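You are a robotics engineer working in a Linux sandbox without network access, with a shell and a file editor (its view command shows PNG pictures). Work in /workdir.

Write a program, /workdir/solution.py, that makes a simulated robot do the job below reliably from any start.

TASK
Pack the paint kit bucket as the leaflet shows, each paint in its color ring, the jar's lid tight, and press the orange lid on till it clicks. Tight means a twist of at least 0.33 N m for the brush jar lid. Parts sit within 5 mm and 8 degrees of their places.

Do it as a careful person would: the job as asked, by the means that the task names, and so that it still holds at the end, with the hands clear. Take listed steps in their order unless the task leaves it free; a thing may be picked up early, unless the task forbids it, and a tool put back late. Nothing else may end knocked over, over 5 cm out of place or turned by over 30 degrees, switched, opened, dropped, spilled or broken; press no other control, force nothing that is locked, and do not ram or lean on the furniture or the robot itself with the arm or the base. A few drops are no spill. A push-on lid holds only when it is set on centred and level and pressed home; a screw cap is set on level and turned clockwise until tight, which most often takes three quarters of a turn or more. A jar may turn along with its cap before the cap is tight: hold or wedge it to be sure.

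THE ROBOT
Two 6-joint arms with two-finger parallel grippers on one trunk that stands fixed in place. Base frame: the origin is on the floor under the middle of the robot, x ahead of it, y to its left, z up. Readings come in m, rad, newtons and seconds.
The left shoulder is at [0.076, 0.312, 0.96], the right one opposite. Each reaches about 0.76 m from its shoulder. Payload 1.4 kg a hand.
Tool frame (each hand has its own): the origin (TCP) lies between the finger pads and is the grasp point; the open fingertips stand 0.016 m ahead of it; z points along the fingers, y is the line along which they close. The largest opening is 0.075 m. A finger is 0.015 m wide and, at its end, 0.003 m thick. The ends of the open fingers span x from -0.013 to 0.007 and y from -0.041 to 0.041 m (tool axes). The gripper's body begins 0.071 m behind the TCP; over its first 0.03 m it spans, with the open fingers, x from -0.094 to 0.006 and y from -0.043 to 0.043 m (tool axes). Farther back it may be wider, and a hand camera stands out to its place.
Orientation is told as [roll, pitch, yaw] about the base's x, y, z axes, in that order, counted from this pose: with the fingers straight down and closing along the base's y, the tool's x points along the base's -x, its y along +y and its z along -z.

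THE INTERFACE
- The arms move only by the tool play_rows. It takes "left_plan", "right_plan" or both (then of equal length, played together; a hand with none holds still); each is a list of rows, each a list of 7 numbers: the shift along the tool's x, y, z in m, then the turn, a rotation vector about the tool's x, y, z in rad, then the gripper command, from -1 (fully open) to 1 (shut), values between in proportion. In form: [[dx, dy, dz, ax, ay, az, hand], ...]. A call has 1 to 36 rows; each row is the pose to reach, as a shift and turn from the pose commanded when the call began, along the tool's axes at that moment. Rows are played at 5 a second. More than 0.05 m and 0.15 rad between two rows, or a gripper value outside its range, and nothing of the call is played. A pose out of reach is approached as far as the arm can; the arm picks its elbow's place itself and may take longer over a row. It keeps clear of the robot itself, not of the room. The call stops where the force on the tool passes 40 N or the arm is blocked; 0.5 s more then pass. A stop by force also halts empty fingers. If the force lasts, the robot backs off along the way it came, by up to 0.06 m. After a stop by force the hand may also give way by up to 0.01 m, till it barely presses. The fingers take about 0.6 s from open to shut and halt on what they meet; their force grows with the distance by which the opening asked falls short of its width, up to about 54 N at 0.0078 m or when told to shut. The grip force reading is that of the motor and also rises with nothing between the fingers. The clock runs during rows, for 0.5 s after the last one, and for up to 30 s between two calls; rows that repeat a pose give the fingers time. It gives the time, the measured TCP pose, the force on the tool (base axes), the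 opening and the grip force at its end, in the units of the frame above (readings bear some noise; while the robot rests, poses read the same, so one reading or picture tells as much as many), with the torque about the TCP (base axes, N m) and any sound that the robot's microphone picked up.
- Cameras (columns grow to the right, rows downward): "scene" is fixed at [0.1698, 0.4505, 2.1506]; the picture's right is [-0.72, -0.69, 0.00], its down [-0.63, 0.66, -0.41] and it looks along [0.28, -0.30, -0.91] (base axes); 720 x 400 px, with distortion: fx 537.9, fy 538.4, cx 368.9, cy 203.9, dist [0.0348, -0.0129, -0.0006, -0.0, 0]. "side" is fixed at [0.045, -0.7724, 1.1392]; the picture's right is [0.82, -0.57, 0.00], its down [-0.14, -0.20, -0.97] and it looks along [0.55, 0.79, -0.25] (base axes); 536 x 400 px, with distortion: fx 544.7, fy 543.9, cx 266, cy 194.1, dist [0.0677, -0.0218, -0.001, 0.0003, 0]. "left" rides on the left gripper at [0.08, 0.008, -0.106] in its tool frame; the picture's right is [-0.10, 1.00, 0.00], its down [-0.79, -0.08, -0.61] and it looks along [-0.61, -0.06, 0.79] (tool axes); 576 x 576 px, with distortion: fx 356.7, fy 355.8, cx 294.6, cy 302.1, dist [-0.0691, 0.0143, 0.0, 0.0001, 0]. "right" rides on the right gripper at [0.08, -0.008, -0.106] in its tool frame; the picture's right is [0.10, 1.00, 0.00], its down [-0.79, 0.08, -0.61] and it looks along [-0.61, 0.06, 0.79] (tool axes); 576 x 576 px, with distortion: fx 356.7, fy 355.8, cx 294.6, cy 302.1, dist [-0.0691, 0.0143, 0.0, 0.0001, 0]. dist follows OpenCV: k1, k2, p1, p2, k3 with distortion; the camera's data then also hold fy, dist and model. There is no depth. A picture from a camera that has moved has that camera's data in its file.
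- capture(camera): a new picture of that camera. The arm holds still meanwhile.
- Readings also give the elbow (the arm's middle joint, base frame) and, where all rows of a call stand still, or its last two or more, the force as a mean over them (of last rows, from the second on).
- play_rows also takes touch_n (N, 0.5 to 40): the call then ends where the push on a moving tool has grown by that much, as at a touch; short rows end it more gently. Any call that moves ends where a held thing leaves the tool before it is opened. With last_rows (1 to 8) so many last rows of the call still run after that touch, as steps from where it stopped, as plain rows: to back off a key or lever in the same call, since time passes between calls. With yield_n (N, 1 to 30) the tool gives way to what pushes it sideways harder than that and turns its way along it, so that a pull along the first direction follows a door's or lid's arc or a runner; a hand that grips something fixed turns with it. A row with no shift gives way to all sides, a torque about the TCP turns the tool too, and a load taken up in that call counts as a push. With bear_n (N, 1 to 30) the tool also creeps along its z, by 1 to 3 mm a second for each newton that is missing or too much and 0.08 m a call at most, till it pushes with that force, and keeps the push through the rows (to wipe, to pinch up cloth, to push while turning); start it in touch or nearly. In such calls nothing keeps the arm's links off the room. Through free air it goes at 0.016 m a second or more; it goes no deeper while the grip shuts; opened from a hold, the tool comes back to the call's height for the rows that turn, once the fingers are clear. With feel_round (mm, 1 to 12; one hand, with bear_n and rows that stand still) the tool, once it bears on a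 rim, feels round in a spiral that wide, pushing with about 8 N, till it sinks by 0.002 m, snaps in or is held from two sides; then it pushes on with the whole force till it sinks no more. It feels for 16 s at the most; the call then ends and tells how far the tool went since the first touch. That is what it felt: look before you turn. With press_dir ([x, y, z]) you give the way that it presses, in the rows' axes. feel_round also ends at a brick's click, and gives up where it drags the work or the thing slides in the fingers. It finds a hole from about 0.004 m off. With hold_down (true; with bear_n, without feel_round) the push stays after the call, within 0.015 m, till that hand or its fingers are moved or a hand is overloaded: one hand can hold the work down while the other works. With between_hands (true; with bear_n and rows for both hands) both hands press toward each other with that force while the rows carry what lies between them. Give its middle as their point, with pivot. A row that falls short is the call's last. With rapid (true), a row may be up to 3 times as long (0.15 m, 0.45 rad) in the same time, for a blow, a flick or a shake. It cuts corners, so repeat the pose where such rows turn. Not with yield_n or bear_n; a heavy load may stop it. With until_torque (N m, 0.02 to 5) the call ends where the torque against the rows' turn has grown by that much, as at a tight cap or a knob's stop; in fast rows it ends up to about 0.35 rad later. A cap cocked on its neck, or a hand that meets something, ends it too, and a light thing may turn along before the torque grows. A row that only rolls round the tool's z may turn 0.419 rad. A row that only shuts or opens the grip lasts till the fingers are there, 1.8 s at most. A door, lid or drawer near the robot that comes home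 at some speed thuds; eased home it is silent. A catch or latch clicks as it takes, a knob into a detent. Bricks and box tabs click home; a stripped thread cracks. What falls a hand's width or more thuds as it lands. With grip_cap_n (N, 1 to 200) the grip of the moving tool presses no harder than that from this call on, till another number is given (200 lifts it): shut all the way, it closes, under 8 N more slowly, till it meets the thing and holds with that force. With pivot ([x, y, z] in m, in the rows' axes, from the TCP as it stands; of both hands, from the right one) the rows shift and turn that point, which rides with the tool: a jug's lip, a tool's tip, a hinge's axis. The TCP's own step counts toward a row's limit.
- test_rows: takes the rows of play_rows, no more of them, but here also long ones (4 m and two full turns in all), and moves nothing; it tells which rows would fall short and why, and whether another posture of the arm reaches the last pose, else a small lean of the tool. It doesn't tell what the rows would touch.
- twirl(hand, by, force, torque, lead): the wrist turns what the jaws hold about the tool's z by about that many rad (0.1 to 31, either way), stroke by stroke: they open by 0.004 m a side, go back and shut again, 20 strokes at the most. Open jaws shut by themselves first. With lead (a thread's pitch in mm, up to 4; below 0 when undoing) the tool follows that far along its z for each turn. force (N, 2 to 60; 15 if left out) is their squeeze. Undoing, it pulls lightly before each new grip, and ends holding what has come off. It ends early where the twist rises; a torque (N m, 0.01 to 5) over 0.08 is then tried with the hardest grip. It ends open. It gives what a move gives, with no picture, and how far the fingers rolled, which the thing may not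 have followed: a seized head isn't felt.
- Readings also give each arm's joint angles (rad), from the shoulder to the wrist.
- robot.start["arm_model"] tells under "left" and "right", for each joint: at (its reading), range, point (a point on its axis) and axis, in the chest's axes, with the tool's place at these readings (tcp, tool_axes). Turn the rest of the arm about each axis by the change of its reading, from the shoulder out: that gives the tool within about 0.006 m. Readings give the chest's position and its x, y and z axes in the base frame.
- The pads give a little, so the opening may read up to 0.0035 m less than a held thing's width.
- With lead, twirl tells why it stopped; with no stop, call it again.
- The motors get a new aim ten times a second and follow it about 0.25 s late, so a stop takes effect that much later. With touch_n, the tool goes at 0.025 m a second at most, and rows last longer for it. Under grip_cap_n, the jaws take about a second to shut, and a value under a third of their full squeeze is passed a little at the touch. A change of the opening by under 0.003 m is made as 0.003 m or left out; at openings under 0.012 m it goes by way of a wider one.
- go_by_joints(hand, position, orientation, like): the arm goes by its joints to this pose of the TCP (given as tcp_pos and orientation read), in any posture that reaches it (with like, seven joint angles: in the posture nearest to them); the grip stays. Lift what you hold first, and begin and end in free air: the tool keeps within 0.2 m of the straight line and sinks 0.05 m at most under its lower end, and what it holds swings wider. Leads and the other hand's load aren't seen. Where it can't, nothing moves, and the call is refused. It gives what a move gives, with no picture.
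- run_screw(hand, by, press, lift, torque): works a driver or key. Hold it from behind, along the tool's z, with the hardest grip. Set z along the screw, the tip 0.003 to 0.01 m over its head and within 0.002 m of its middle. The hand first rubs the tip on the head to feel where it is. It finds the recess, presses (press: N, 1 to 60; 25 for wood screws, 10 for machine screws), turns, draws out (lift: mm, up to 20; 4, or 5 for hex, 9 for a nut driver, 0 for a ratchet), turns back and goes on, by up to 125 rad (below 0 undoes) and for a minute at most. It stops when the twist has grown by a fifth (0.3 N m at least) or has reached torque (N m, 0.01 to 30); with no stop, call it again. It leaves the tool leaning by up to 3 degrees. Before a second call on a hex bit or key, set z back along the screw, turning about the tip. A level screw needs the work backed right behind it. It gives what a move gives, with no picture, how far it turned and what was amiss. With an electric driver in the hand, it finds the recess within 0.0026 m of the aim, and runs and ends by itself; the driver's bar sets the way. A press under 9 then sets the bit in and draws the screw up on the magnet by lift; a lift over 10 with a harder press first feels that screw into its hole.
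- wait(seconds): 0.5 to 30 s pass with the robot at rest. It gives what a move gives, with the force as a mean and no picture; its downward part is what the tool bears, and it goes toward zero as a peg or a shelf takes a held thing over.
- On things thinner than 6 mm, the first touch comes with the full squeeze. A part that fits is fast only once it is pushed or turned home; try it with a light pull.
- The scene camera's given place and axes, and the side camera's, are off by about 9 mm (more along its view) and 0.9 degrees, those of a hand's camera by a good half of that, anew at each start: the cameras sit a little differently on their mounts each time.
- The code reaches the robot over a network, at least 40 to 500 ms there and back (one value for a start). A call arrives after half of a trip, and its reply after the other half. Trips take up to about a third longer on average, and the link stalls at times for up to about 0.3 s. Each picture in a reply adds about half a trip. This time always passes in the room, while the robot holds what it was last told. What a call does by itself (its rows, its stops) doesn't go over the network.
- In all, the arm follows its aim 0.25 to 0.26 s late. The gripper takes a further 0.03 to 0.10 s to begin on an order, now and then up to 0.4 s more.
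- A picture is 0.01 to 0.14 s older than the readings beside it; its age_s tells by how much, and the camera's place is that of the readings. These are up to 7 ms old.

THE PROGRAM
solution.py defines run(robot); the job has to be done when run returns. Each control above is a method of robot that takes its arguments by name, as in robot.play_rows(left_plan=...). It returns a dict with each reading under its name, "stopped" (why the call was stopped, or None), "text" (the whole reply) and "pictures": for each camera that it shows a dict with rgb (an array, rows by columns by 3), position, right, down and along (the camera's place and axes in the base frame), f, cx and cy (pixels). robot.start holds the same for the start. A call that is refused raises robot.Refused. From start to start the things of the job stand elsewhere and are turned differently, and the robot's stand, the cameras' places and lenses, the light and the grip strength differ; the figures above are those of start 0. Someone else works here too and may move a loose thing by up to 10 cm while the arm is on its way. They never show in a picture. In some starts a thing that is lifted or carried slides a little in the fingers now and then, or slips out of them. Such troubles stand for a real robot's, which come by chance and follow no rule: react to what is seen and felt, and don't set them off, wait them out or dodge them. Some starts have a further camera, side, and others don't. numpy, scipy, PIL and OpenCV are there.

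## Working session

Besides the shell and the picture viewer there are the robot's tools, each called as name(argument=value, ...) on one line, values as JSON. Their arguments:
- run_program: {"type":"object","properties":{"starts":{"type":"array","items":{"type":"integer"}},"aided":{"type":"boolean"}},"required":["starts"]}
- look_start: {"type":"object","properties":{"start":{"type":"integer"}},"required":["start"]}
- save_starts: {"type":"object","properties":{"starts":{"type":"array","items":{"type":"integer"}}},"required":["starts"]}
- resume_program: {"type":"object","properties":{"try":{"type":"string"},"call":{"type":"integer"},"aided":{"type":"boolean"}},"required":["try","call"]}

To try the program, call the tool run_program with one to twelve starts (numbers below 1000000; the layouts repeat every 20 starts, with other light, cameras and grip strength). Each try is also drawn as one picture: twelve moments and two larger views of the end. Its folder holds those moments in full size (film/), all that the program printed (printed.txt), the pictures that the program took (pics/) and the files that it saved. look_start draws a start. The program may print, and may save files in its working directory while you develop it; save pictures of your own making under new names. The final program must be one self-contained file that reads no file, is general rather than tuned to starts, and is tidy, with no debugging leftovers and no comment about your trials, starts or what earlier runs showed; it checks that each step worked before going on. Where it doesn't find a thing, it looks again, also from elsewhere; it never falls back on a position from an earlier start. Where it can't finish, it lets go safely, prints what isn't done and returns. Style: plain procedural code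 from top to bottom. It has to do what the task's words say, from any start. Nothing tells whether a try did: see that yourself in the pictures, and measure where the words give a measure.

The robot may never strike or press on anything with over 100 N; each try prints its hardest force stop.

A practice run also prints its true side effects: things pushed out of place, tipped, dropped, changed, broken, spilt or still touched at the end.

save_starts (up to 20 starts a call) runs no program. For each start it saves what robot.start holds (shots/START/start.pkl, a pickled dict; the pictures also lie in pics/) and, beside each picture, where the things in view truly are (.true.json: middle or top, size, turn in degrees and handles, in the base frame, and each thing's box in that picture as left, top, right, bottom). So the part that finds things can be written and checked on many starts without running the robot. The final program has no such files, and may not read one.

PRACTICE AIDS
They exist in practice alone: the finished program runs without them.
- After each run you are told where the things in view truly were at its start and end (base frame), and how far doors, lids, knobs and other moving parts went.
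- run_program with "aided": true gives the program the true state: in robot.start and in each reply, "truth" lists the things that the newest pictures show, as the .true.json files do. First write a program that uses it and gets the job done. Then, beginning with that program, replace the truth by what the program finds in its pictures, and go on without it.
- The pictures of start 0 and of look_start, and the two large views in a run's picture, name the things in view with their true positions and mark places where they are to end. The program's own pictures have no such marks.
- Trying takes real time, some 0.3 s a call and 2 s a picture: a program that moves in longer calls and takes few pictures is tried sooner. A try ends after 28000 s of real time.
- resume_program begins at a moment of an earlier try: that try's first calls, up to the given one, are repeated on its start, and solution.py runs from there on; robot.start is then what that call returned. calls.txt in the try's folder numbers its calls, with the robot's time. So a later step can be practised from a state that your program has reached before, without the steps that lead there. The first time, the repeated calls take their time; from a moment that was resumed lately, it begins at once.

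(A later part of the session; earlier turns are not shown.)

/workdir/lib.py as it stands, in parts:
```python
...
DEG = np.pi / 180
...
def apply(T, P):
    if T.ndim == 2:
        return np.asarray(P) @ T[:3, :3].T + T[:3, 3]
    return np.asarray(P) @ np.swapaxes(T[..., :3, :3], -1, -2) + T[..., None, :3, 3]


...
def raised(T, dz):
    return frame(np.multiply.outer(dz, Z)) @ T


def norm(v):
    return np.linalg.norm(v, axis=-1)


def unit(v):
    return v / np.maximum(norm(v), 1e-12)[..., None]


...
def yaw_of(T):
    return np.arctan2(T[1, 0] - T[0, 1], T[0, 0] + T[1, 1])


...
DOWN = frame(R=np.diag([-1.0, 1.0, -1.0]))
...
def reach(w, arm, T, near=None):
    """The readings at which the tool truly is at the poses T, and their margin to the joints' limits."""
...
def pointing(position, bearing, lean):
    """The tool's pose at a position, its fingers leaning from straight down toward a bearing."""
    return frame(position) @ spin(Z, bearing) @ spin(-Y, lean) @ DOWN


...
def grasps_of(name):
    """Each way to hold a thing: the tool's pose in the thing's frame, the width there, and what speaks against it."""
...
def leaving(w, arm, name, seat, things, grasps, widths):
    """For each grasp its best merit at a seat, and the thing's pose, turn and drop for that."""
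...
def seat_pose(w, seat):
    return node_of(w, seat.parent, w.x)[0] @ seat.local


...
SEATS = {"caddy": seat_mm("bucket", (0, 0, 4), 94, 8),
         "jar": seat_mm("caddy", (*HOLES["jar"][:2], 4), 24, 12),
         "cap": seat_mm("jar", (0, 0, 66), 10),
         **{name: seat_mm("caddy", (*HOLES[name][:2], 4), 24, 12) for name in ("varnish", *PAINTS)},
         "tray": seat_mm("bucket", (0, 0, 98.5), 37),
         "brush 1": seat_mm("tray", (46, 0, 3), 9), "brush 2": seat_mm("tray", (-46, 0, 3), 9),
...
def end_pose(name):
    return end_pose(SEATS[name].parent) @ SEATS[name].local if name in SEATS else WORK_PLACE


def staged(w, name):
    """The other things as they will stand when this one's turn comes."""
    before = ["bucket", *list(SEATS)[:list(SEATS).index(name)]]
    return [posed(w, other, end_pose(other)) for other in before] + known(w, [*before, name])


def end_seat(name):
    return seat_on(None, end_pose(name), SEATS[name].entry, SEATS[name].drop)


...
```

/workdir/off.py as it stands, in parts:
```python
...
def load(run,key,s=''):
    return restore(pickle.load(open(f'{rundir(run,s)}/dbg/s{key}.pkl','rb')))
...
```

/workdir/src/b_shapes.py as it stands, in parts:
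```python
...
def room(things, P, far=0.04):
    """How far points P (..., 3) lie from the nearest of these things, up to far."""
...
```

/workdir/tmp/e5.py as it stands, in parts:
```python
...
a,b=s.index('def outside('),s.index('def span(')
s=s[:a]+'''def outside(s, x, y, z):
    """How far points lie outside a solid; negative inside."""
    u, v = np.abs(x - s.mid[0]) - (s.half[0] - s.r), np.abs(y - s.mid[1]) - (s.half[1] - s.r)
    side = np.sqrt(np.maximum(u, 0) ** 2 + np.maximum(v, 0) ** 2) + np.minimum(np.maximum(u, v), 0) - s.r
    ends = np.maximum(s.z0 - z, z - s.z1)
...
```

```bash
cd /workdir && ./sm 24; ./lg 24 1 | sed -n '/STEP 15/,$p' | cut -c1-200 | head -70
```

```text
#### /workdir/runs/024_start1

0 brush 1 [11] R8/89 ->(442 -438) v 
1 brush 2 [37] R21/90 ->(402 -295) v 
2 cap [73] L8/-60 ->(416 124) v 
3 dauber 1 [93] R0/-84 ->(401 -404) v 
4 dauber 2 [114] R8/3 ->(556 -443) v 
13 bucket [137] R30/-1 ->(455 -30) v 
14 caddy [169] R15/89 v 
15 jar [195] L45/5 TAKE-FAIL[204] hunt jar L45/5 xxxxxxxxxxxxSET-FAIL[276] v 
16 cap [307] L45/-45 SET-FAIL[323] hunt bucket {play_rows {} left hand out of reach, approached as far as the arm ca} SET-FAIL[329] {play_rows {} left hand out of reach, approached as far as the arm ca} SET-FAIL[331] {play_rows {} left hand out of reach, approached as far as the arm ca} SET-FAIL[333] {play_rows {} left hand out of reach, approached as far as the arm ca} SET-FAIL[335] {play_rows {} left hand out of reach, approached as far as the arm ca} SET-FAIL[336] {play_rows {} left hand out of reach, approached as far as the arm ca} SET-FAIL[337] {play_rows {} left hand out of reach, approached as far as the arm ca} SET-FAIL[338] END real 658 
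RuntimeError: the cap could not be brought to its place
#### /workdir/runs/024_start2

0 brush 1 [11] R21/90 ->(456 -432) v 
1 brush 2 [51] R0/89 ->(414 -326) v 
3 dauber 1 [71] R10/-60 ->(417 105) v 
4 dauber 2 [98] R15/3 ->(575 -434) v 
13 bucket [127] L37/-0 TAKE-FAIL[135] hunt bucket L37/-1 ->(455 -30) v 
14 caddy [162] R30/90 v 
15 jar [188] L52/4 TAKE-FAIL[196] hunt jar L45/4 v 
16 cap [231] L22/75 TAKE-FAIL[235] hunt cap L22/75 TAKE-FAIL[243] hunt cap L45/-115 xxxxxxxxxSET-FAIL[296] hunt bucket {play_rows {} left hand out of reach, approached as far as the arm ca} SET-FAIL[303] {play_rows {} left hand out of reach, approached as far as the arm ca} SET-FAIL[305] {play_rows {} left hand out of reach, approached as far as the arm ca} SET-FAIL[307] {play_rows {} left hand out of reach, approached as far as the arm ca} SET-FAIL[308] {play_rows {} left hand out of reach, approached as far as the arm ca} SET-FAIL[309] END real 558 
RuntimeError: the cap could not be brought to its place
#### /workdir/runs/024_start3

0 brush 1 [11] R8/89 ->(450 -432) v 
1 brush 2 [34] R15/89 ->(405 -323) v 
3 dauber 1 [63] R8/1 ->(565 -434) v 
4 dauber 2 [101] R0/-72 ->(411 -181) v 
13 bucket [124] R30/-1 ->(455 -30) v 
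14 caddy [153] R15/89 v 
15 jar [184] L45/-5 xxxxxxxSET-FAIL[226] hunt bucket {play_rows {} left hand out of reach, approached as far as the arm ca} SET-FAIL[233] {play_rows {} left hand out of reach, approached as far as the arm ca} SET-FAIL[234] {play_rows {} left hand out of reach, approached as far as the arm ca} SET-FAIL[235] {play_rows {} left hand out of reach, approached as far as the arm ca} SET-FAIL[236] {play_rows {} left hand out of reach, approached as far as the arm ca} SET-FAIL[237] {play_rows {} left hand out of reach, approached as far as the arm ca} SET-FAIL[238] {play_rows {} left hand out of reach, approached as far as the arm ca} SET-FAIL[239] END real 455 
RuntimeError: the jar could not be brought to its place
#### /workdir/runs/024_start4

0 brush 1 [11] R21/90 ->(451 -431) v 
1 brush 2 [44] R0/89 ->(412 -240) v 
3 dauber 1 [64] R30/37 ->(416 167) v 
4 dauber 2 [83] R8/-6 ->(412 -385) v 
13 bucket [102] L37/-1 TAKE-FAIL[112] hunt bucket L37/-1 TAKE-FAIL[125] hunt bucket L37/-1 TAKE-FAIL[137] hunt bucket L37/-1 ->(455 -30) v 
14 caddy [172] R15/89 v 
15 jar [202] L45/3 xxxxSET-FAIL[238] hunt bucket {play_rows {} left hand out of reach, approached as far as the arm ca} SET-FAIL[245] {play_rows {} left hand out of reach, approached as far as the arm ca} SET-FAIL[246] {play_rows {} left hand out of reach, approached as far as the arm ca} SET-FAIL[247] {play_rows {} left hand out of reach, approached as far as the arm ca} SET-FAIL[248] {play_rows {} left hand out of reach, approached as far as the arm ca} SET-FAIL[249] {play_rows {} left hand out of reach, approached as far as the arm ca} SET-FAIL[250] {play_rows {} left hand out of reach, approached as far as the arm ca} SET-FAIL[251] END real 449 
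RuntimeError: the jar could not be brought to its place
[195] == STEP 15 pack jar real 404
[195] take jar at [526.6 180. 0.1] left merit 5.1 lean 45 bearing 5
[199] look 47 l all 0.67 low:blue0.2/38 | jar 0.78/94 err [4.4 -7.7 -1.3] tilt 0.0/0
[203] look 48 l all 0.47 low:jar0.3/89 | jar 0.29/89 err [4.6 -7.6 -1.4] tilt 0.0/0
[204] take -> False
[204] hunt jar
[207] look 49 l all 0.75 | jar 0.60/131 err [4.1 -7.5 -1.3] tilt 0.0/0
[208] look 50 l all 0.75 | jar 0.63/131 err [4. -7.6 -1.2] tilt 0.0/0
[208] hunt -> None
[208] take jar at [526.2 179.8 0.4] left merit 5.0 lean 45 bearing 5
[210] look 51 l all 0.77 | jar 0.73/103 err [4.2 -7.5 -1.2] tilt 0.0/0
[213] look 52 l all 0.54 | jar 0.53/73 err [4.2 -7.5 -1.2] tilt 0.0/0
[214] shut 37.5
[214] take -> True
[214] set jar w 37.5 on caddy [418.8 -96.1 7.1]
[218] look 53 l all 0.74 | jar 0.53/96 err [0.2 0.6 2.7] rel tilt 5.6/6
[220] look 54 l all 0.55 low:caddy0.3/49,jar0.4/97 | jar 0.39/97 err [-1.6 -1.7 1.4] rel tilt 4.4/4
[225] look 55 l all 0.47 low:caddy0.3/98 | jar 0.57/70 err [-2. -1.6 0.4] rel tilt 1.8/3
[230] look 56 l all 0.45 low:caddy0.1/86 | jar 0.68/71 err [-1.3 -2.1 0.8] rel tilt 0.6/1
[235] look 57 l all 0.47 low:caddy0.2/87 | jar 0.64/69 err [-1.8 -2.1 1. ] rel tilt 0.7/1
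[239] lower False aside [0. 0.] from [-0.1 0.4 29.3] to [-3.2 -1. 23.6] drop 0 Fz 0.0->8.5
[241] look 58 l all 0.48 low:caddy0.2/72 | jar 0.67/61 err [-2.3 -2.8 1.1] rel tilt 1.6/1
[242] lower False aside [1.9 0.6] from [-1.3 -2.7 21.5] to [-0.2 2.4 24.1] drop 0 Fz -0.2->9.4
[244] look 59 l all 0.41 low:caddy0.1/85 | jar 0.64/64 err [-2.5 -3.4 0.5] rel tilt 0.5/1
[245] lower False aside [3.3 -0.9] from [0.6 1.6 24.9] to [2.2 -1.5 24.6] drop 0 Fz 3.1->3.8
[247] look 60 l all 0.53 low:caddy0.2/72 | jar 0.67/64 err [-2.9 -4.8 0.4] rel tilt 0.7/1
[248] lower False aside [0.4 0.9] from [2.5 -2. 24.7] to [0.9 -3.6 24. ] drop 0 Fz 0.6->8.4
[250] look 61 l all 0.39 low:caddy0.1/73 | jar 0.68/62 err [-4.8 -5.4 1. ] rel tilt 1.5/1
[251] lower False aside [0.4 1.1] from [1.8 -3.5 25.2] to [1.6 -3.4 24.2] drop 0 Fz 2.3->8.9
[253] look 62 l all 0.42 low:caddy0.1/72 | jar 0.73/62 err [-3.9 -4.8 0.9] rel tilt 1.3/1
[254] lower False aside [0.6 4.4] from [2.3 -3.8 25. ] to [2.2 -3.1 24. ] drop 0 Fz 3.6->10.1
[256] look 63 l all 0.45 low:caddy0.3/71 | jar 0.61/62 err [-4.6 -4.6 0.2] rel tilt 2.1/2
[257] lower False aside [-2.6 2.6] from [1.8 -3.1 25.2] to [0.5 -1.7 24.1] drop 0 Fz 2.9->8.0
[259] look 64 l all 0.41 low:caddy0.2/73 | jar 0.65/62 err [-4.4 -3.8 1. ] rel tilt 1.7/2
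[260] lower False aside [0.4 1.4] from [1. -1.9 24.8] to [0.1 -0.8 24.5] drop 0 Fz 3.3->4.4
[262] look 65 l all 0.47 low:caddy0.2/73 | jar 0.76/62 err [-4.8 -5. 0.8] rel tilt 0.9/1
[263] lower False aside [-1. 4.7] from [0.5 -0.7 24.6] to [-0.4 -1.4 23.9] drop 0 Fz 3.3->10.5
[265] look 66 l all 0.45 low:bucket0.3/27,caddy0.3/74 | jar 0.67/61 err [-4.5 -5.5 0.3] rel tilt 2.1/2
[266] lower False aside [-1.5 0.7] from [0.8 -0.9 24.9] to [-0.9 -0.1 24.3] drop 0 Fz 2.5->7.4
[268] look 67 l all 0.50 low:caddy0.3/72 | jar 0.77/62 err [-4.8 -4.7 1.1] rel tilt 1.1/1
[269] lower False aside [2.1 2.6] from [-0.5 -0.4 24.6] to [0.8 0.3 23.5] drop 0 Fz 2.9->7.6
[271] look 68 l all 0.49 low:bucket0.4/27,caddy0.3/74 | jar 0.73/60 err [-4.2 -5.4 1.2] rel tilt 1.1/1
[272] lower False aside [-2.2 3.2] from [1.1 -0.1 24.6] to [-0.5 -1.2 24.1] drop 0 Fz 2.7->10.1
[274] look 69 l all 0.47 low:bucket0.2/28,caddy0.3/72 | jar 0.75/61 err [-5. -4.9 0.2] rel tilt 1.5/2
[276] set_down -> False
[276] set jar w 37.2 on caddy [418.5 -96.1 8. ]
[280] look 70 l all 0.79 | jar 0.77/97 err [-0.8 -1.4 2.8] rel tilt 9.5/10
[282] look 71 l all 0.63 low:caddy0.2/58 | jar 0.77/83 err [-2.4 -3.9 0.9] rel tilt 1.8/2
[287] look 72 l all 0.53 low:caddy0.3/67 | jar 0.73/64 err [-3. -2.7 1.4] rel tilt 0.4/0
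[292] look 73 l all 0.54 low:caddy0.3/65 | jar 0.76/66 err [-2.9 -3.6 1.1] rel tilt 0.6/1
[297] look 74 l all 0.45 low:bucket0.3/28,caddy0.3/71 | jar 0.68/62 err [-3.5 -3. 1.2] rel tilt 0.8/1
[303] lower True aside [0. 0.] from [-0.8 1.3 26.7] to [-2.7 -2.1 0.5] drop 0 Fz 1.0->3.7
[307] look 75 l all 0.57 low:caddy0.1/52 | jar 0.70/86 err [-1.3 -1.4 1. ] rel tilt 0.1/0
[307] set_down -> True
[307] == STEP 16 pack cap real 599
[307] take cap at [417.9 126.5 -0. ] left merit 4.6 lean 45 bearing -45
[311] look 76 l all 0.53 low:bucket0.0/87 | cap 0.74/73 err [0.7 -6.1 -2.1] tilt 0.0/0
[314] look 77 l all 0.51 low:bucket0.0/67 | cap 0.66/73 err [0.7 -6.1 -2.2] tilt 0.0/0
[319] shut 43.7
[319] take -> True
[319] set cap w 43.7 on jar [417.9 -97.3 74. ]
[323] look 78 l all 0.67 | cap 0.82/49 err [2.8 2.1 2.5] rel tilt 4.8/5
[323] set_down -> False
[323] hunt bucket
[327] look 79 r all 0.74 | cap 0.00/0 err [8.4 3.3 7.8] rel tilt 47.4/47
[328] look 80 r all 0.75 | cap 0.00/0 err [8.4 3.4 7.5] rel tilt 47.4/47
[328] hunt -> None
[328] set cap w 43.7 on jar [421.9 -102.5 71.8]
[329] ! play_rows {} left hand out of reach, approached as far as the arm can: row 28 (row 28: the arm would meet the other arm; short by 0.021 m and 0
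[329] set_down -> False
```

View /workdir/start0/pics/000_scene.png

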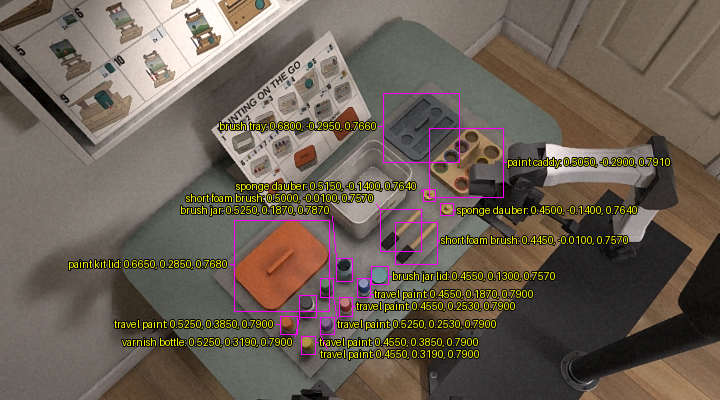

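```bash
cd /workdir && cat m.py off.py; python m.py 24 s=start1 53 55 57 64 76 78
```

```text
import sys,glob,cv2,numpy as np
# usage: m.py run n1 n2 ... [crop=x0,y0,x1,y1] [k=scale] [raw]
run=glob.glob(f'/workdir/runs/{int(sys.argv[1]):03d}_*'+''.join(a[2:] for a in sys.argv if a.startswith('s=')))[0]; crop=None;k=None;ims=[];cols=3
for a in sys.argv[2:]:
    if a.startswith('crop='): crop=[int(v) for v in a[5:].split(',')]
    if a.startswith('k='): k=float(a[2:])
    if a.startswith('c='): cols=int(a[2:])
for a in sys.argv[2:]:
    if a.isdigit():
        if 'raw' in sys.argv:
            import pickle; sys.path.insert(0,'/workdir'); im=cv2.imdecode(pickle.load(open(f'{run}/dbg/p{int(a):03d}.pkl','rb'))['picture']['rgb'],1)[...,::-1].copy()
        else: im=cv2.imread(f'{run}/dbg/p{int(a):03d}.jpg')
        if crop: im=im[crop[1]:crop[3],crop[0]:crop[2]]
        elif im.shape[0]==576: im=im[:500]
        im=cv2.resize(im,None,fx=k or .8,fy=k or .8,interpolation=cv2.INTER_AREA if (k or .8)<1 else cv2.INTER_CUBIC); cv2.putText(im,a,(4,16),0,.5,(0,255,255),1); ims.append(im)
h=max(i.shape[0] for i in ims); w=max(i.shape[1] for i in ims); ims=[np.pad(i,((0,h-i.shape[0]),(0,w-i.shape[1]),(0,0))) for i in ims]
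cols=min(cols,len(ims)); ims+=[ims[0]*0]*(-len(ims)%cols)
cv2.imwrite('/workdir/tmp/a.png',np.vstack([np.hstack(ims[i:i+cols]) for i in range(0,len(ims),cols)]))
import sys,glob,subprocess,os
parts=[open(f).read() for f in sorted(glob.glob('/workdir/src/[a-y]_*.py'))]+[open('/workdir/src/z_dev.py').read()]
open('/workdir/devlib.py','w').write('\n\n'.join(parts)); sys.path.insert(0,'/workdir')
from devlib import *
import devlib
def rundir(run,s=''): return sorted(glob.glob(f'/workdir/runs/{run:03d}_start{s}*'))[0]
def load(run,key,s=''):
    return restore(pickle.load(open(f'{rundir(run,s)}/dbg/s{key}.pkl','rb')))
def loadpic(run,n,s=''):
    S=pickle.load(open(f'{rundir(run,s)}/dbg/p{n:03d}.pkl','rb')); S['P']=S['P'].astype(float); w=restore(S); D.truth=S['truth']
    p=dict(S['picture']); p['rgb']=cv2.imdecode(p['rgb'],1); return w,prepare(w,S['camera'],p)
def save(ims,cols=3):
    h=max(i.shape[0] for i in ims); w=max(i.shape[1] for i in ims); ims=[np.pad(i,((0,h-i.shape[0]),(0,w-i.shape[1]),(0,0))) for i in ims]
    cols=min(cols,len(ims)); ims+=[ims[0]*0]*(-len(ims)%cols)
    cv2.imwrite('/workdir/tmp/a.png',np.vstack([np.hstack(ims[i:i+cols]) for i in range(0,len(ims),cols)])[...,::-1])
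```

View /workdir/tmp/a.png

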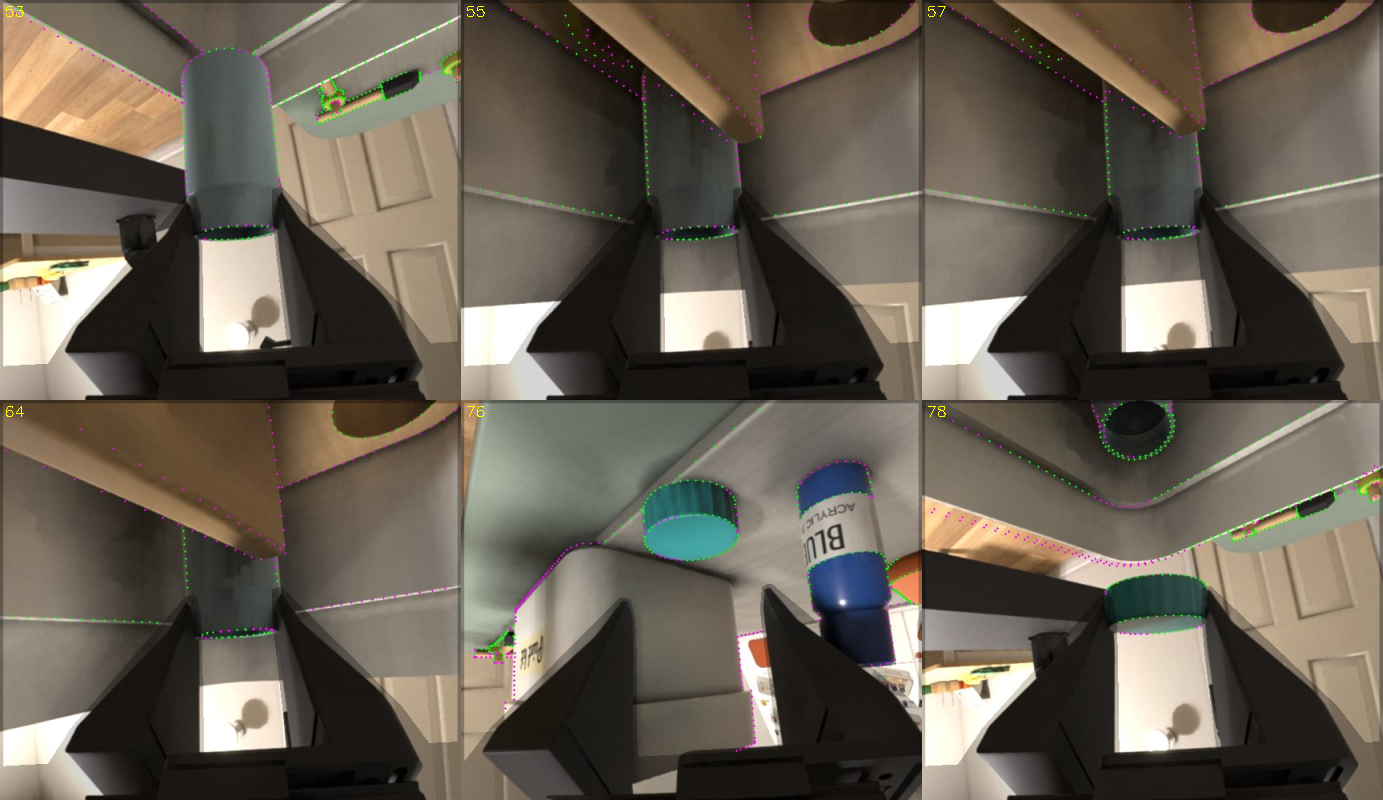

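```bash
cd /workdir && grep -l feel_round runs/*/calls.txt | head; cat > tmp/q1.py <<'E'
import sys; sys.path.insert(0,'/workdir')
from off import *
w=load(24,15,'1')
arm=w.arms['left']
print('dist: min lean (margin>0.07 / >0.2) at z=.07,.11,.16,.23')
for d in np.arange(0.42,0.64,0.02):
    o=[]
    for z in (0.02,0.07,0.11,0.16,0.23):
        L=np.arange(-20,62,1)
        T=pointing(np.r_[arm.points[0,:2]+d*np.array([np.cos(-.7),np.sin(-.7)]),z],-.7,L*DEG)
        m=reach(w,arm,T)[1]
        o.append(tuple(int(L[(m>t).argmax()]) if (m>t).any() else None for t in (0.07,0.2)))
    print(round(d,2),o)
for n in SEATS:
    p=end_pose(n)[:2,3]; print(n,p*1e3,[round(norm(p-a.points[0,:2]),3) for a in w.arms.values()], [round(norm(w.things[n].T[:2,3]-a.points[0,:2]),3) for a in w.arms.values()])
print(arm.points[0], arm.limits)
print(w.things['mat'].T[:3,3])
E
python tmp/q1.py
```

```text
dist: min lean (margin>0.07 / >0.2) at z=.07,.11,.16,.23
0.42 [(-13, -10), (-10, -7), (-6, -3), (-1, 3), (9, 13)]
0.44 [(-9, -7), (-6, -4), (-3, 0), (2, 6), (11, 15)]
0.46 [(-4, -3), (-2, 0), (1, 3), (6, 8), (14, 17)]
0.48 [(1, 2), (2, 4), (5, 6), (9, 11), (17, 20)]
0.5 [(5, 7), (7, 8), (10, 11), (14, 15), (21, 23)]
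0.52 [(10, 11), (12, 13), (14, 16), (18, 19), (26, 27)]
0.54 [(15, 16), (17, 18), (19, 20), (23, 24), (30, 31)]
0.56 [(20, 21), (21, 22), (23, 25), (27, 28), (34, 35)]
0.58 [(24, 25), (26, 27), (28, 29), (32, 33), (38, 39)]
0.6 [(29, 30), (31, 32), (33, 34), (36, 37), (42, 44)]
0.62 [(34, 35), (35, 37), (37, 38), (40, 42), (47, 48)]
0.64 [(39, 40), (40, 41), (42, 43), (45, 46), (51, 52)]
caddy [455. -30.] [np.float64(0.515), np.float64(0.478)] [np.float64(0.515), np.float64(0.48)]
jar [419. -98.] [np.float64(0.536), np.float64(0.412)] [np.float64(0.482), np.float64(0.669)]
cap [419. -98.] [np.float64(0.536), np.float64(0.412)] [np.float64(0.398), np.float64(0.556)]
varnish [493. -98.] [np.float64(0.588), np.float64(0.478)] [np.float64(0.47), np.float64(0.772)]
yellow [416. -53.] [np.float64(0.501), np.float64(0.433)] [np.float64(0.404), np.float64(0.789)]
orange [416.  -7.] [np.float64(0.47), np.float64(0.461)] [np.float64(0.479), np.float64(0.83)]
red [416.  39.] [np.float64(0.442), np.float64(0.491)] [np.float64(0.4), np.float64(0.677)]
purple [494. -53.] [np.float64(0.56), np.float64(0.499)] [np.float64(0.395), np.float64(0.732)]
blue [494.  -7.] [np.float64(0.532), np.float64(0.524)] [np.float64(0.413), np.float64(0.623)]
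green [494.  39.] [np.float64(0.507), np.float64(0.551)] [np.float64(0.471), np.float64(0.72)]
tray [455. -30.] [np.float64(0.515), np.float64(0.478)] [np.float64(0.862), np.float64(0.611)]
brush 1 [501. -30.] [np.float64(0.551), np.float64(0.517)] [np.float64(0.83), np.float64(0.404)]
brush 2 [409. -30.] [np.float64(0.48), np.float64(0.441)] [np.float64(0.689), np.float64(0.345)]
dauber 1 [455.  36.] [np.float64(0.475), np.float64(0.518)] [np.float64(0.782), np.float64(0.356)]
dauber 2 [455. -96.] [np.float64(0.559), np.float64(0.444)] [np.float64(0.896), np.float64(0.519)]
lid [455. -30.] [np.float64(0.515), np.float64(0.478)] [np.float64(0.609), np.float64(0.838)]
[0.1 0.3 0.9] [[-2.6  3. ]
 [-1.5  2.1]
 [ 0.4  3.1]
 [-1.5  1.5]
 [ 0.   3.1]
 [-2.1  2.1]]
[ 0.6 -0.  -0. ]
```

```bash
cd /workdir && ./sm 15 | head -30; cat > tmp/q2.py <<'E'
import sys; sys.path.insert(0,'/workdir')
from off import *
w=load(24,15,'1')
def sees(w,arm,T,name,seat,things):
    C=apply(raised(T,seat.entry+0.005),arm.given_mount[:3,3][None])[:,0]
    S=seat_pose(w,seat)[:3,3]+seat.entry*Z
    S=S+unit((C-S)*[1,1,0])*w.things[name].high[0]+0.003*Z
    return room(things,C[:,None]+(S-C)[:,None]*np.linspace(0,.9,30)[:,None]).min(1)>0
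for name in list(SEATS):
    then=staged(w,name); seat=end_seat(name); grasps,widths,against=grasps_of(name)
    print(name)
    for arm in w.arms.values():
        m,turns,drops=leaving(w,arm,name,seat,then,grasps,widths)
        T=raised(seat_pose(w,seat)@turns,drops)@grasps
        v=sees(w,arm,T,name,seat,then)
        k=[i for i in np.argsort(-(m-against))[:9] if m[i]>0]
        print('  ',arm.name[0],' '.join(f"{np.arccos(-T[i,2,2])/DEG:.0f}/{yaw_of(T[i]@DOWN)/DEG:.0f}:{m[i]:.1f}d{drops[i]*1e3:.0f}{'V' if v[i] else '-'}" for i in k))
E
python tmp/q2.py
```

```text
#### /workdir/runs/015_start0

1 for the bucket brush 2 [46] R0/89 ->(404 -330) SET-FAIL[57] hunt caddy ->(568 -259) SET-FAIL[73] R0/-90 ->(568 -258) 
2 for the bucket cap [94] R30/60 ->(566 -426) 
3 for the bucket dauber 1 [115] R8/0 ->(406 -400) 
4 for the bucket dauber 2 [136] R8/-48 ->(452 -400) 
13 bucket [160] R30/-1 TAKE-FAIL[171] hunt bucket R30/-1 ->(455 -30) SET-FAIL[211] ->(455 -30) SET-FAIL[238] ->(455 -30) 
14 caddy [265] R15/89 
16 cap [353] R10/90 SET-FAIL[403] SET-FAIL[450] SET-FAIL[503] SET-FAIL[541] SET-FAIL[583] SET-FAIL[629] SET-FAIL[665] SET-FAIL[704] END real 1089 
RuntimeError: the cap could not be brought to its place
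caddy
   l 30/-90:2.3d0V 37/-90:2.3d0V 22/-90:2.1d4V 45/-90:2.3d0V 52/-90:2.3d4V 52/-90:1.9d0V 45/-90:1.8d4V 37/-90:1.8d4V 60/-90:1.8d8V
   r 15/90:2.3d0V 15/90:2.3d0V 15/90:2.2d0V 22/90:2.2d4V 30/90:2.3d0V 37/90:2.3d0V 45/90:2.3d0V 8/90:1.9d0V 22/90:1.9d8V
jar
   l 45/-120:2.0d0- 52/-120:2.0d0- 37/-105:1.8d0V 30/-105:1.8d0V 60/-120:1.9d12-
   r 10/45:1.6d0V 0/45:1.4d12- 8/105:1.1d12- 20/90:0.7d12V
cap
   l 45/-120:1.7d0V 52/-120:1.8d0V 60/-120:1.8d0- 37/-105:1.6d0V 30/-105:1.5d0V 20/60:1.2d0V 45/60:1.3d0V
   r 10/45:1.5d0V 0/45:1.0d0V
varnish
   l 30/-45:2.0d12- 45/-60:2.1d0- 37/-60:2.0d0V 52/-60:2.1d0- 60/-75:2.0d12V
   r 10/135:2.1d0V 20/120:2.0d6V 45/-60:2.1d0- 37/-60:2.0d0- 22/-15:1.8d12V 0/135:1.7d12- 30/-60:1.9d0V 52/-60:2.0d0- 15/-15:1.5d12V
yellow
   l 22/-105:1.9d12V 15/-105:1.9d12V 10/60:1.8d12V 20/60:1.9d12V 30/-120:1.8d0V 0/60:1.2d12V 37/-120:1.1d0- 30/75:1.2d0V
   r 22/105:2.0d6- 30/105:2.0d6- 15/105:1.9d12- 37/105:2.0d12- 8/105:1.6d12- 10/-60:1.7d12V 0/0:1.6d12- 45/105:1.8d12- 52/120:1.6d12-
orange
   l 8/0:2.3d0- 15/0:2.2d6- 0/30:1.9d6- 30/-105:2.0d0- 22/-105:2.0d6V 10/45:1.9d12V 37/-105:2.0d12- 45/-120:2.0d12- 52/-120:1.7d6-
   r 8/0:2.3d0- 0/0:2.3d0- 15/0:2.2d6- 10/-45:2.1d12V 22/105:2.0d6V 20/-60:2.0d12V 30/120:1.9d0V 37/120:1.4d0-
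red
   l 0/-45:1.7d12- 8/15:1.6d12- 15/-105:1.2d12-
   r 10/-45:2.0d12V 30/105:2.0d0V 37/120:2.0d6- 20/-60:2.0d12V 0/-45:1.8d12- 22/105:1.9d12V 45/105:2.0d12- 8/15:1.6d12- 15/105:1.5d12V
purple
   l 30/-45:2.0d12- 37/-45:2.0d6- 52/0:1.4d12- 60/0:1.3d0- 45/0:1.1d12-
   r 10/135:2.1d12V 22/0:2.0d12- 30/75:2.0d0- 15/0:1.9d12- 37/75:2.0d12- 0/135:1.8d12V 45/60:2.0d12- 8/75:1.6d12- 20/120:1.7d12V
blue
   l 22/0:2.2d12- 30/-75:2.0d0V 37/-75:2.0d12V 10/-150:1.9d12V 45/-60:2.0d12- 52/-60:1.7d6- 60/0:1.3d0-
   r 22/0:2.2d12- 10/150:2.1d12V 0/150:1.8d6- 30/45:2.0d12- 37/45:2.0d12- 15/0:1.8d12- 52/0:1.3d6- 60/0:1.2d0- 45/45:1.0d6-
green
   l 10/-135:2.0d12V 22/15:1.9d12V 15/15:1.5d12V 20/-135:1.6d12V 0/-135:1.3d12- 30/45:1.4d0-
   r 30/75:2.0d0- 37/45:2.0d12- 22/15:1.9d12V 45/75:2.0d12-
tray
   l 22/0:2.3d0V 30/-90:2.3d0V 30/0:2.3d0V 37/-90:2.3d0V 37/0:2.3d0V 22/-90:2.1d0V 45/0:2.3d0V 52/0:2.3d0V 45/-90:2.2d0V
   r 15/90:2.3d0V 15/0:2.3d0V 22/0:2.3d0V 22/90:2.3d0V 30/90:2.3d0V 30/0:2.3d0V 37/0:2.3d0V 37/90:2.3d0V 8/0:2.0d0V
brush 1
   l 
   r 22/90:1.1d0V 15/90:0.9d0V 30/-90:0.8d0V 20/-90:0.8d0V
brush 2
   l 15/-90:1.1d0V 22/-90:1.1d0V 8/-90:0.9d0V
   r 0/90:1.3d0V 8/90:1.1d0V 15/90:1.1d0V 22/90:1.1d0V 10/90:0.9d0V
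dauber 1
   l 10/-135:2.3d0V 15/0:2.2d0V 8/-45:2.1d0V 20/-150:2.3d0V 22/0:2.2d0V 0/75:2.1d0V 30/0:2.2d0V 30/-150:2.2d0V 37/0:2.2d0V
   r 22/0:2.2d0V 10/150:2.1d0V 30/0:2.2d0V 15/45:2.0d0V 37/0:2.2d0V 45/0:2.2d0V 20/150:2.0d0V 52/0:2.2d0- 60/0:2.2d0V
dauber 2
   l 30/-15:2.2d0V 37/0:2.2d0V 45/0:2.2d0V 52/0:2.2d0- 60/0:2.2d0- 30/-165:1.7d0V
   r 8/0:2.3d0V 0/-30:2.3d0V 10/105:2.3d0V 15/0:2.2d0V 22/0:2.2d0V 20/135:2.2d0V 30/0:2.2d0V 37/0:2.2d0V 30/135:2.2d0V
lid
   l 30/-90:2.3d0V 37/-90:2.3d0V 22/-90:2.3d0V 45/-90:2.3d0V 30/-90:2.3d0V 30/-90:2.3d0V 52/-90:2.3d0V 37/-90:2.3d0V 37/-90:2.3d0V
   r 15/90:2.3d0V 22/90:2.3d0V 30/90:2.3d0V 15/90:2.3d0V 15/90:2.3d0V 37/90:2.3d0V 22/90:2.3d0V 22/90:2.3d0V 45/90:2.3d0V
```

```bash
cd /workdir && ./lg 24 4 | sed -n '/STEP 13/,/STEP 15/p' | cut -c1-160; ./lg 24 2 | sed -n '/STEP 15/,/set cap/p' | cut -c1-160
```

```text
[102] == STEP 13 pack bucket real 251
[102] take bucket at [633.8 -7.5 0.3] left merit 5.4 lean 37 bearing -1
[105] look 28 l all 0.61 | bucket 0.60/247
[111] look 29 l all 0.42 low:bucket0.3/178 | bucket 0.27/178
[112] take -> False
[112] hunt bucket
[116] look 30 r all 0.83 | bucket 0.74/183
[117] look 31 r all 0.85 | bucket 0.75/182
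[117] hunt -> None
[117] take bucket at [634.5 -6.6 0.3] left merit 5.4 lean 37 bearing -1
[120] look 32 l all 0.63 | bucket 0.61/251
[124] look 33 l all 0.39 low:bucket0.2/185 | bucket 0.21/185
[125] take -> False
[125] hunt bucket
[128] look 34 r all 0.84 | bucket 0.70/182
[129] look 35 r all 0.84 | bucket 0.73/182
[129] hunt -> None
[129] take bucket at [634.8 -6.1 0.4] left merit 5.4 lean 37 bearing -1
[132] look 36 l all 0.60 | bucket 0.56/247
[136] look 37 l all 0.42 low:bucket0.3/175 | bucket 0.27/175
[137] take -> False
[137] hunt bucket
[140] look 38 r all 0.85 | bucket 0.73/181
[141] look 39 r all 0.85 | bucket 0.75/181
[141] hunt -> None
[141] take bucket at [635. -5.6 0.3] left merit 5.4 lean 37 bearing -1
[144] look 40 l all 0.64 | bucket 0.65/245
[149] look 41 l all 0.45 low:bucket0.3/180 | bucket 0.33/180
[154] shut 2.7
[154] take -> True
[154] set bucket w 2.7 on None [455. -30. 0.]
[158] look 42 l all 0.63 low:bucket0.1/130 | bucket 0.12/130
[162] look 43 l all 0.66 low:bucket0.2/130 | bucket 0.25/130
[167] look 44 l all 0.59 low:bucket0.0/135 | bucket 0.00/135
[168] lower True aside [0. 0.] from [0.2 -0.6 8.2] to [0.9 -1.5 -0.9] drop 0 Fz -1.5->3.0
[172] look 45 l all 0.73 | bucket 0.63/236
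[172] set_down -> True
[172] == STEP 14 pack caddy real 336
[172] take caddy at [505.6 -292.2 -0.1] right merit 5.5 lean 15 bearing 89
[175] look 46 r all 0.87 | caddy 0.88/466 err [1.3 -2.5 -7.2] tilt 0.0/0
[179] look 47 r all 0.83 | caddy 0.85/417 err [1.4 -2.4 -7.2] tilt 0.0/0
[184] look 48 r all 0.85 | caddy 0.86/415 err [1.4 -2.5 -7.2] tilt 0.0/0
[185] shut 9.7
[185] take -> True
[185] set caddy w 9.7 on bucket [458. -31.4 4. ]
[189] look 49 r all 0.79 | caddy 0.79/445 err [4.4 -2.6 -4.4] tilt 5.9/6
[191] look 50 r all 0.75 | caddy 0.71/445 err [3.2 -2. -6.7] tilt 0.5/1
[195] look 51 r all 0.75 | caddy 0.71/445 err [3.5 -2.3 -6.7] tilt 0.2/0
[198] lower True aside [0. 0.] from [0.1 0.5 98. ] to [-0.9 1.6 1.5] drop 0 Fz -5.0->-2.0
[202] look 52 r all 0.77 | caddy 0.73/471 err [4. -1.1 -6.9] tilt 0.2/0
[202] set_down -> True
[202] == STEP 15 pack jar real 371
[188] == STEP 15 pack jar real 359
[188] take jar at [532. 187.7 0.5] left merit 4.8 lean 52 bearing 4
[192] look 45 l all 0.56 low:blue0.1/37 | jar 0.77/86 err [9.6 -1.6 -4.3] tilt 0.0/0
[195] look 46 l all 0.66 | jar 0.00/0 err [9.7 -1.5 -4.3] tilt 0.0/0
[196] take -> False
[196] hunt jar
[199] look 47 l all 0.75 | jar 0.65/131 err [9.3 -1.5 -4.6] tilt 0.0/0
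[200] look 48 l all 0.76 | jar 0.66/131 err [9.2 -1.6 -4.6] tilt 0.0/0
[200] hunt -> None
[200] take jar at [531.7 187.3 0.6] left merit 4.8 lean 45 bearing 4
[202] look 49 l all 0.64 | jar 0.70/100 err [9.4 -1.5 -4.7] tilt 0.0/0
[206] look 50 l all 0.61 | jar 0.54/61 err [9.5 -1.4 -4.7] tilt 0.0/0
[209] shut 37.6
[209] take -> True
[209] set jar w 37.6 on caddy [424.5 -97.6 6.9]
[213] look 51 l all 0.68 | jar 0.64/97 err [1.3 -1. 3. ] rel tilt 7.8/7
[215] look 52 l all 0.42 low:bucket0.4/103,caddy0.3/91 | jar 0.54/89 err [-0. -3. 1.4] rel tilt 2.7/3
[220] look 53 l all 0.47 low:caddy0.2/94 | jar 0.62/76 err [-0.2 -3.3 1.2] rel tilt 1.7/2
[225] look 54 l all 0.52 low:caddy0.2/81 | jar 0.72/65 err [-0.3 -2.8 1.4] rel tilt 0.5/0
[227] lower True aside [0. 0.] from [0.1 0.6 27.9] to [0.1 -0.3 0.9] drop 0 Fz -2.4->2.5
[231] look 55 l all 0.33 low:bucket0.3/113,caddy0.1/100 | jar 0.55/88 err [0.3 -1.7 0.4] rel tilt 0.2/0
[231] set_down -> True
[231] == STEP 16 pack cap real 416
[231] take cap at [459.8 130.3 -0.3] left merit 4.1 lean 22 bearing 75
[235] look 56 l all 0.55 | cap 0.00/0 err [8. -1. -6.1] tilt 0.0/0
[235] take -> False
[235] hunt cap
[239] look 57 l all 0.81 | cap 0.95/64 err [8.1 -1.2 -6.3] tilt 0.0/0
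[240] look 58 l all 0.80 | cap 0.95/64 err [8.2 -1.3 -6.3] tilt 0.0/0
[240] hunt -> None
[240] take cap at [460. 130. -0.3] left merit 3.7 lean 22 bearing 75
[243] look 59 l all 0.56 | cap 0.00/0 err [-41.8 19.7 -6.3] tilt 0.0/0
[243] take -> False
[243] hunt cap
[247] look 60 l all 0.77 low:cap0.0/64 | cap 0.00/64 err [-41.8 19.7 -6.5] tilt 0.0/0
[247] locate -> ['cap']
[248] look 61 l all 0.82 | cap 0.97/62 err [7.9 -1.4 -6.3] tilt 0.0/0
[248] hunt -> None
[248] take cap at [509.8 108.8 -0. ] left merit 4.2 lean 45 bearing -115
[251] look 62 l all 0.71 low:bucket0.1/20 | cap 0.78/74 err [8.2 -1.5 -6.4] tilt 0.0/0
[254] look 63 l all 0.64 low:blue0.4/33 | cap 0.50/72 err [8.2 -1.5 -6.6] tilt 0.0/0
[258] shut 43.5
[258] take -> True
[258] set cap w 43.5 on jar [425.4 -97.2 73.7]
```

```bash
cd /workdir && python m.py 24 s=start4 28 29 42 k=0.75 && cp tmp/a.png tmp/b.png && python m.py 24 s=start2 46 55 56 k=0.75 && python -c "
import cv2,numpy as np
cv2.imwrite('tmp/a.png',np.vstack([cv2.imread('tmp/b.png'),cv2.imread('tmp/a.png')]))"
```

```text
(no output)
```

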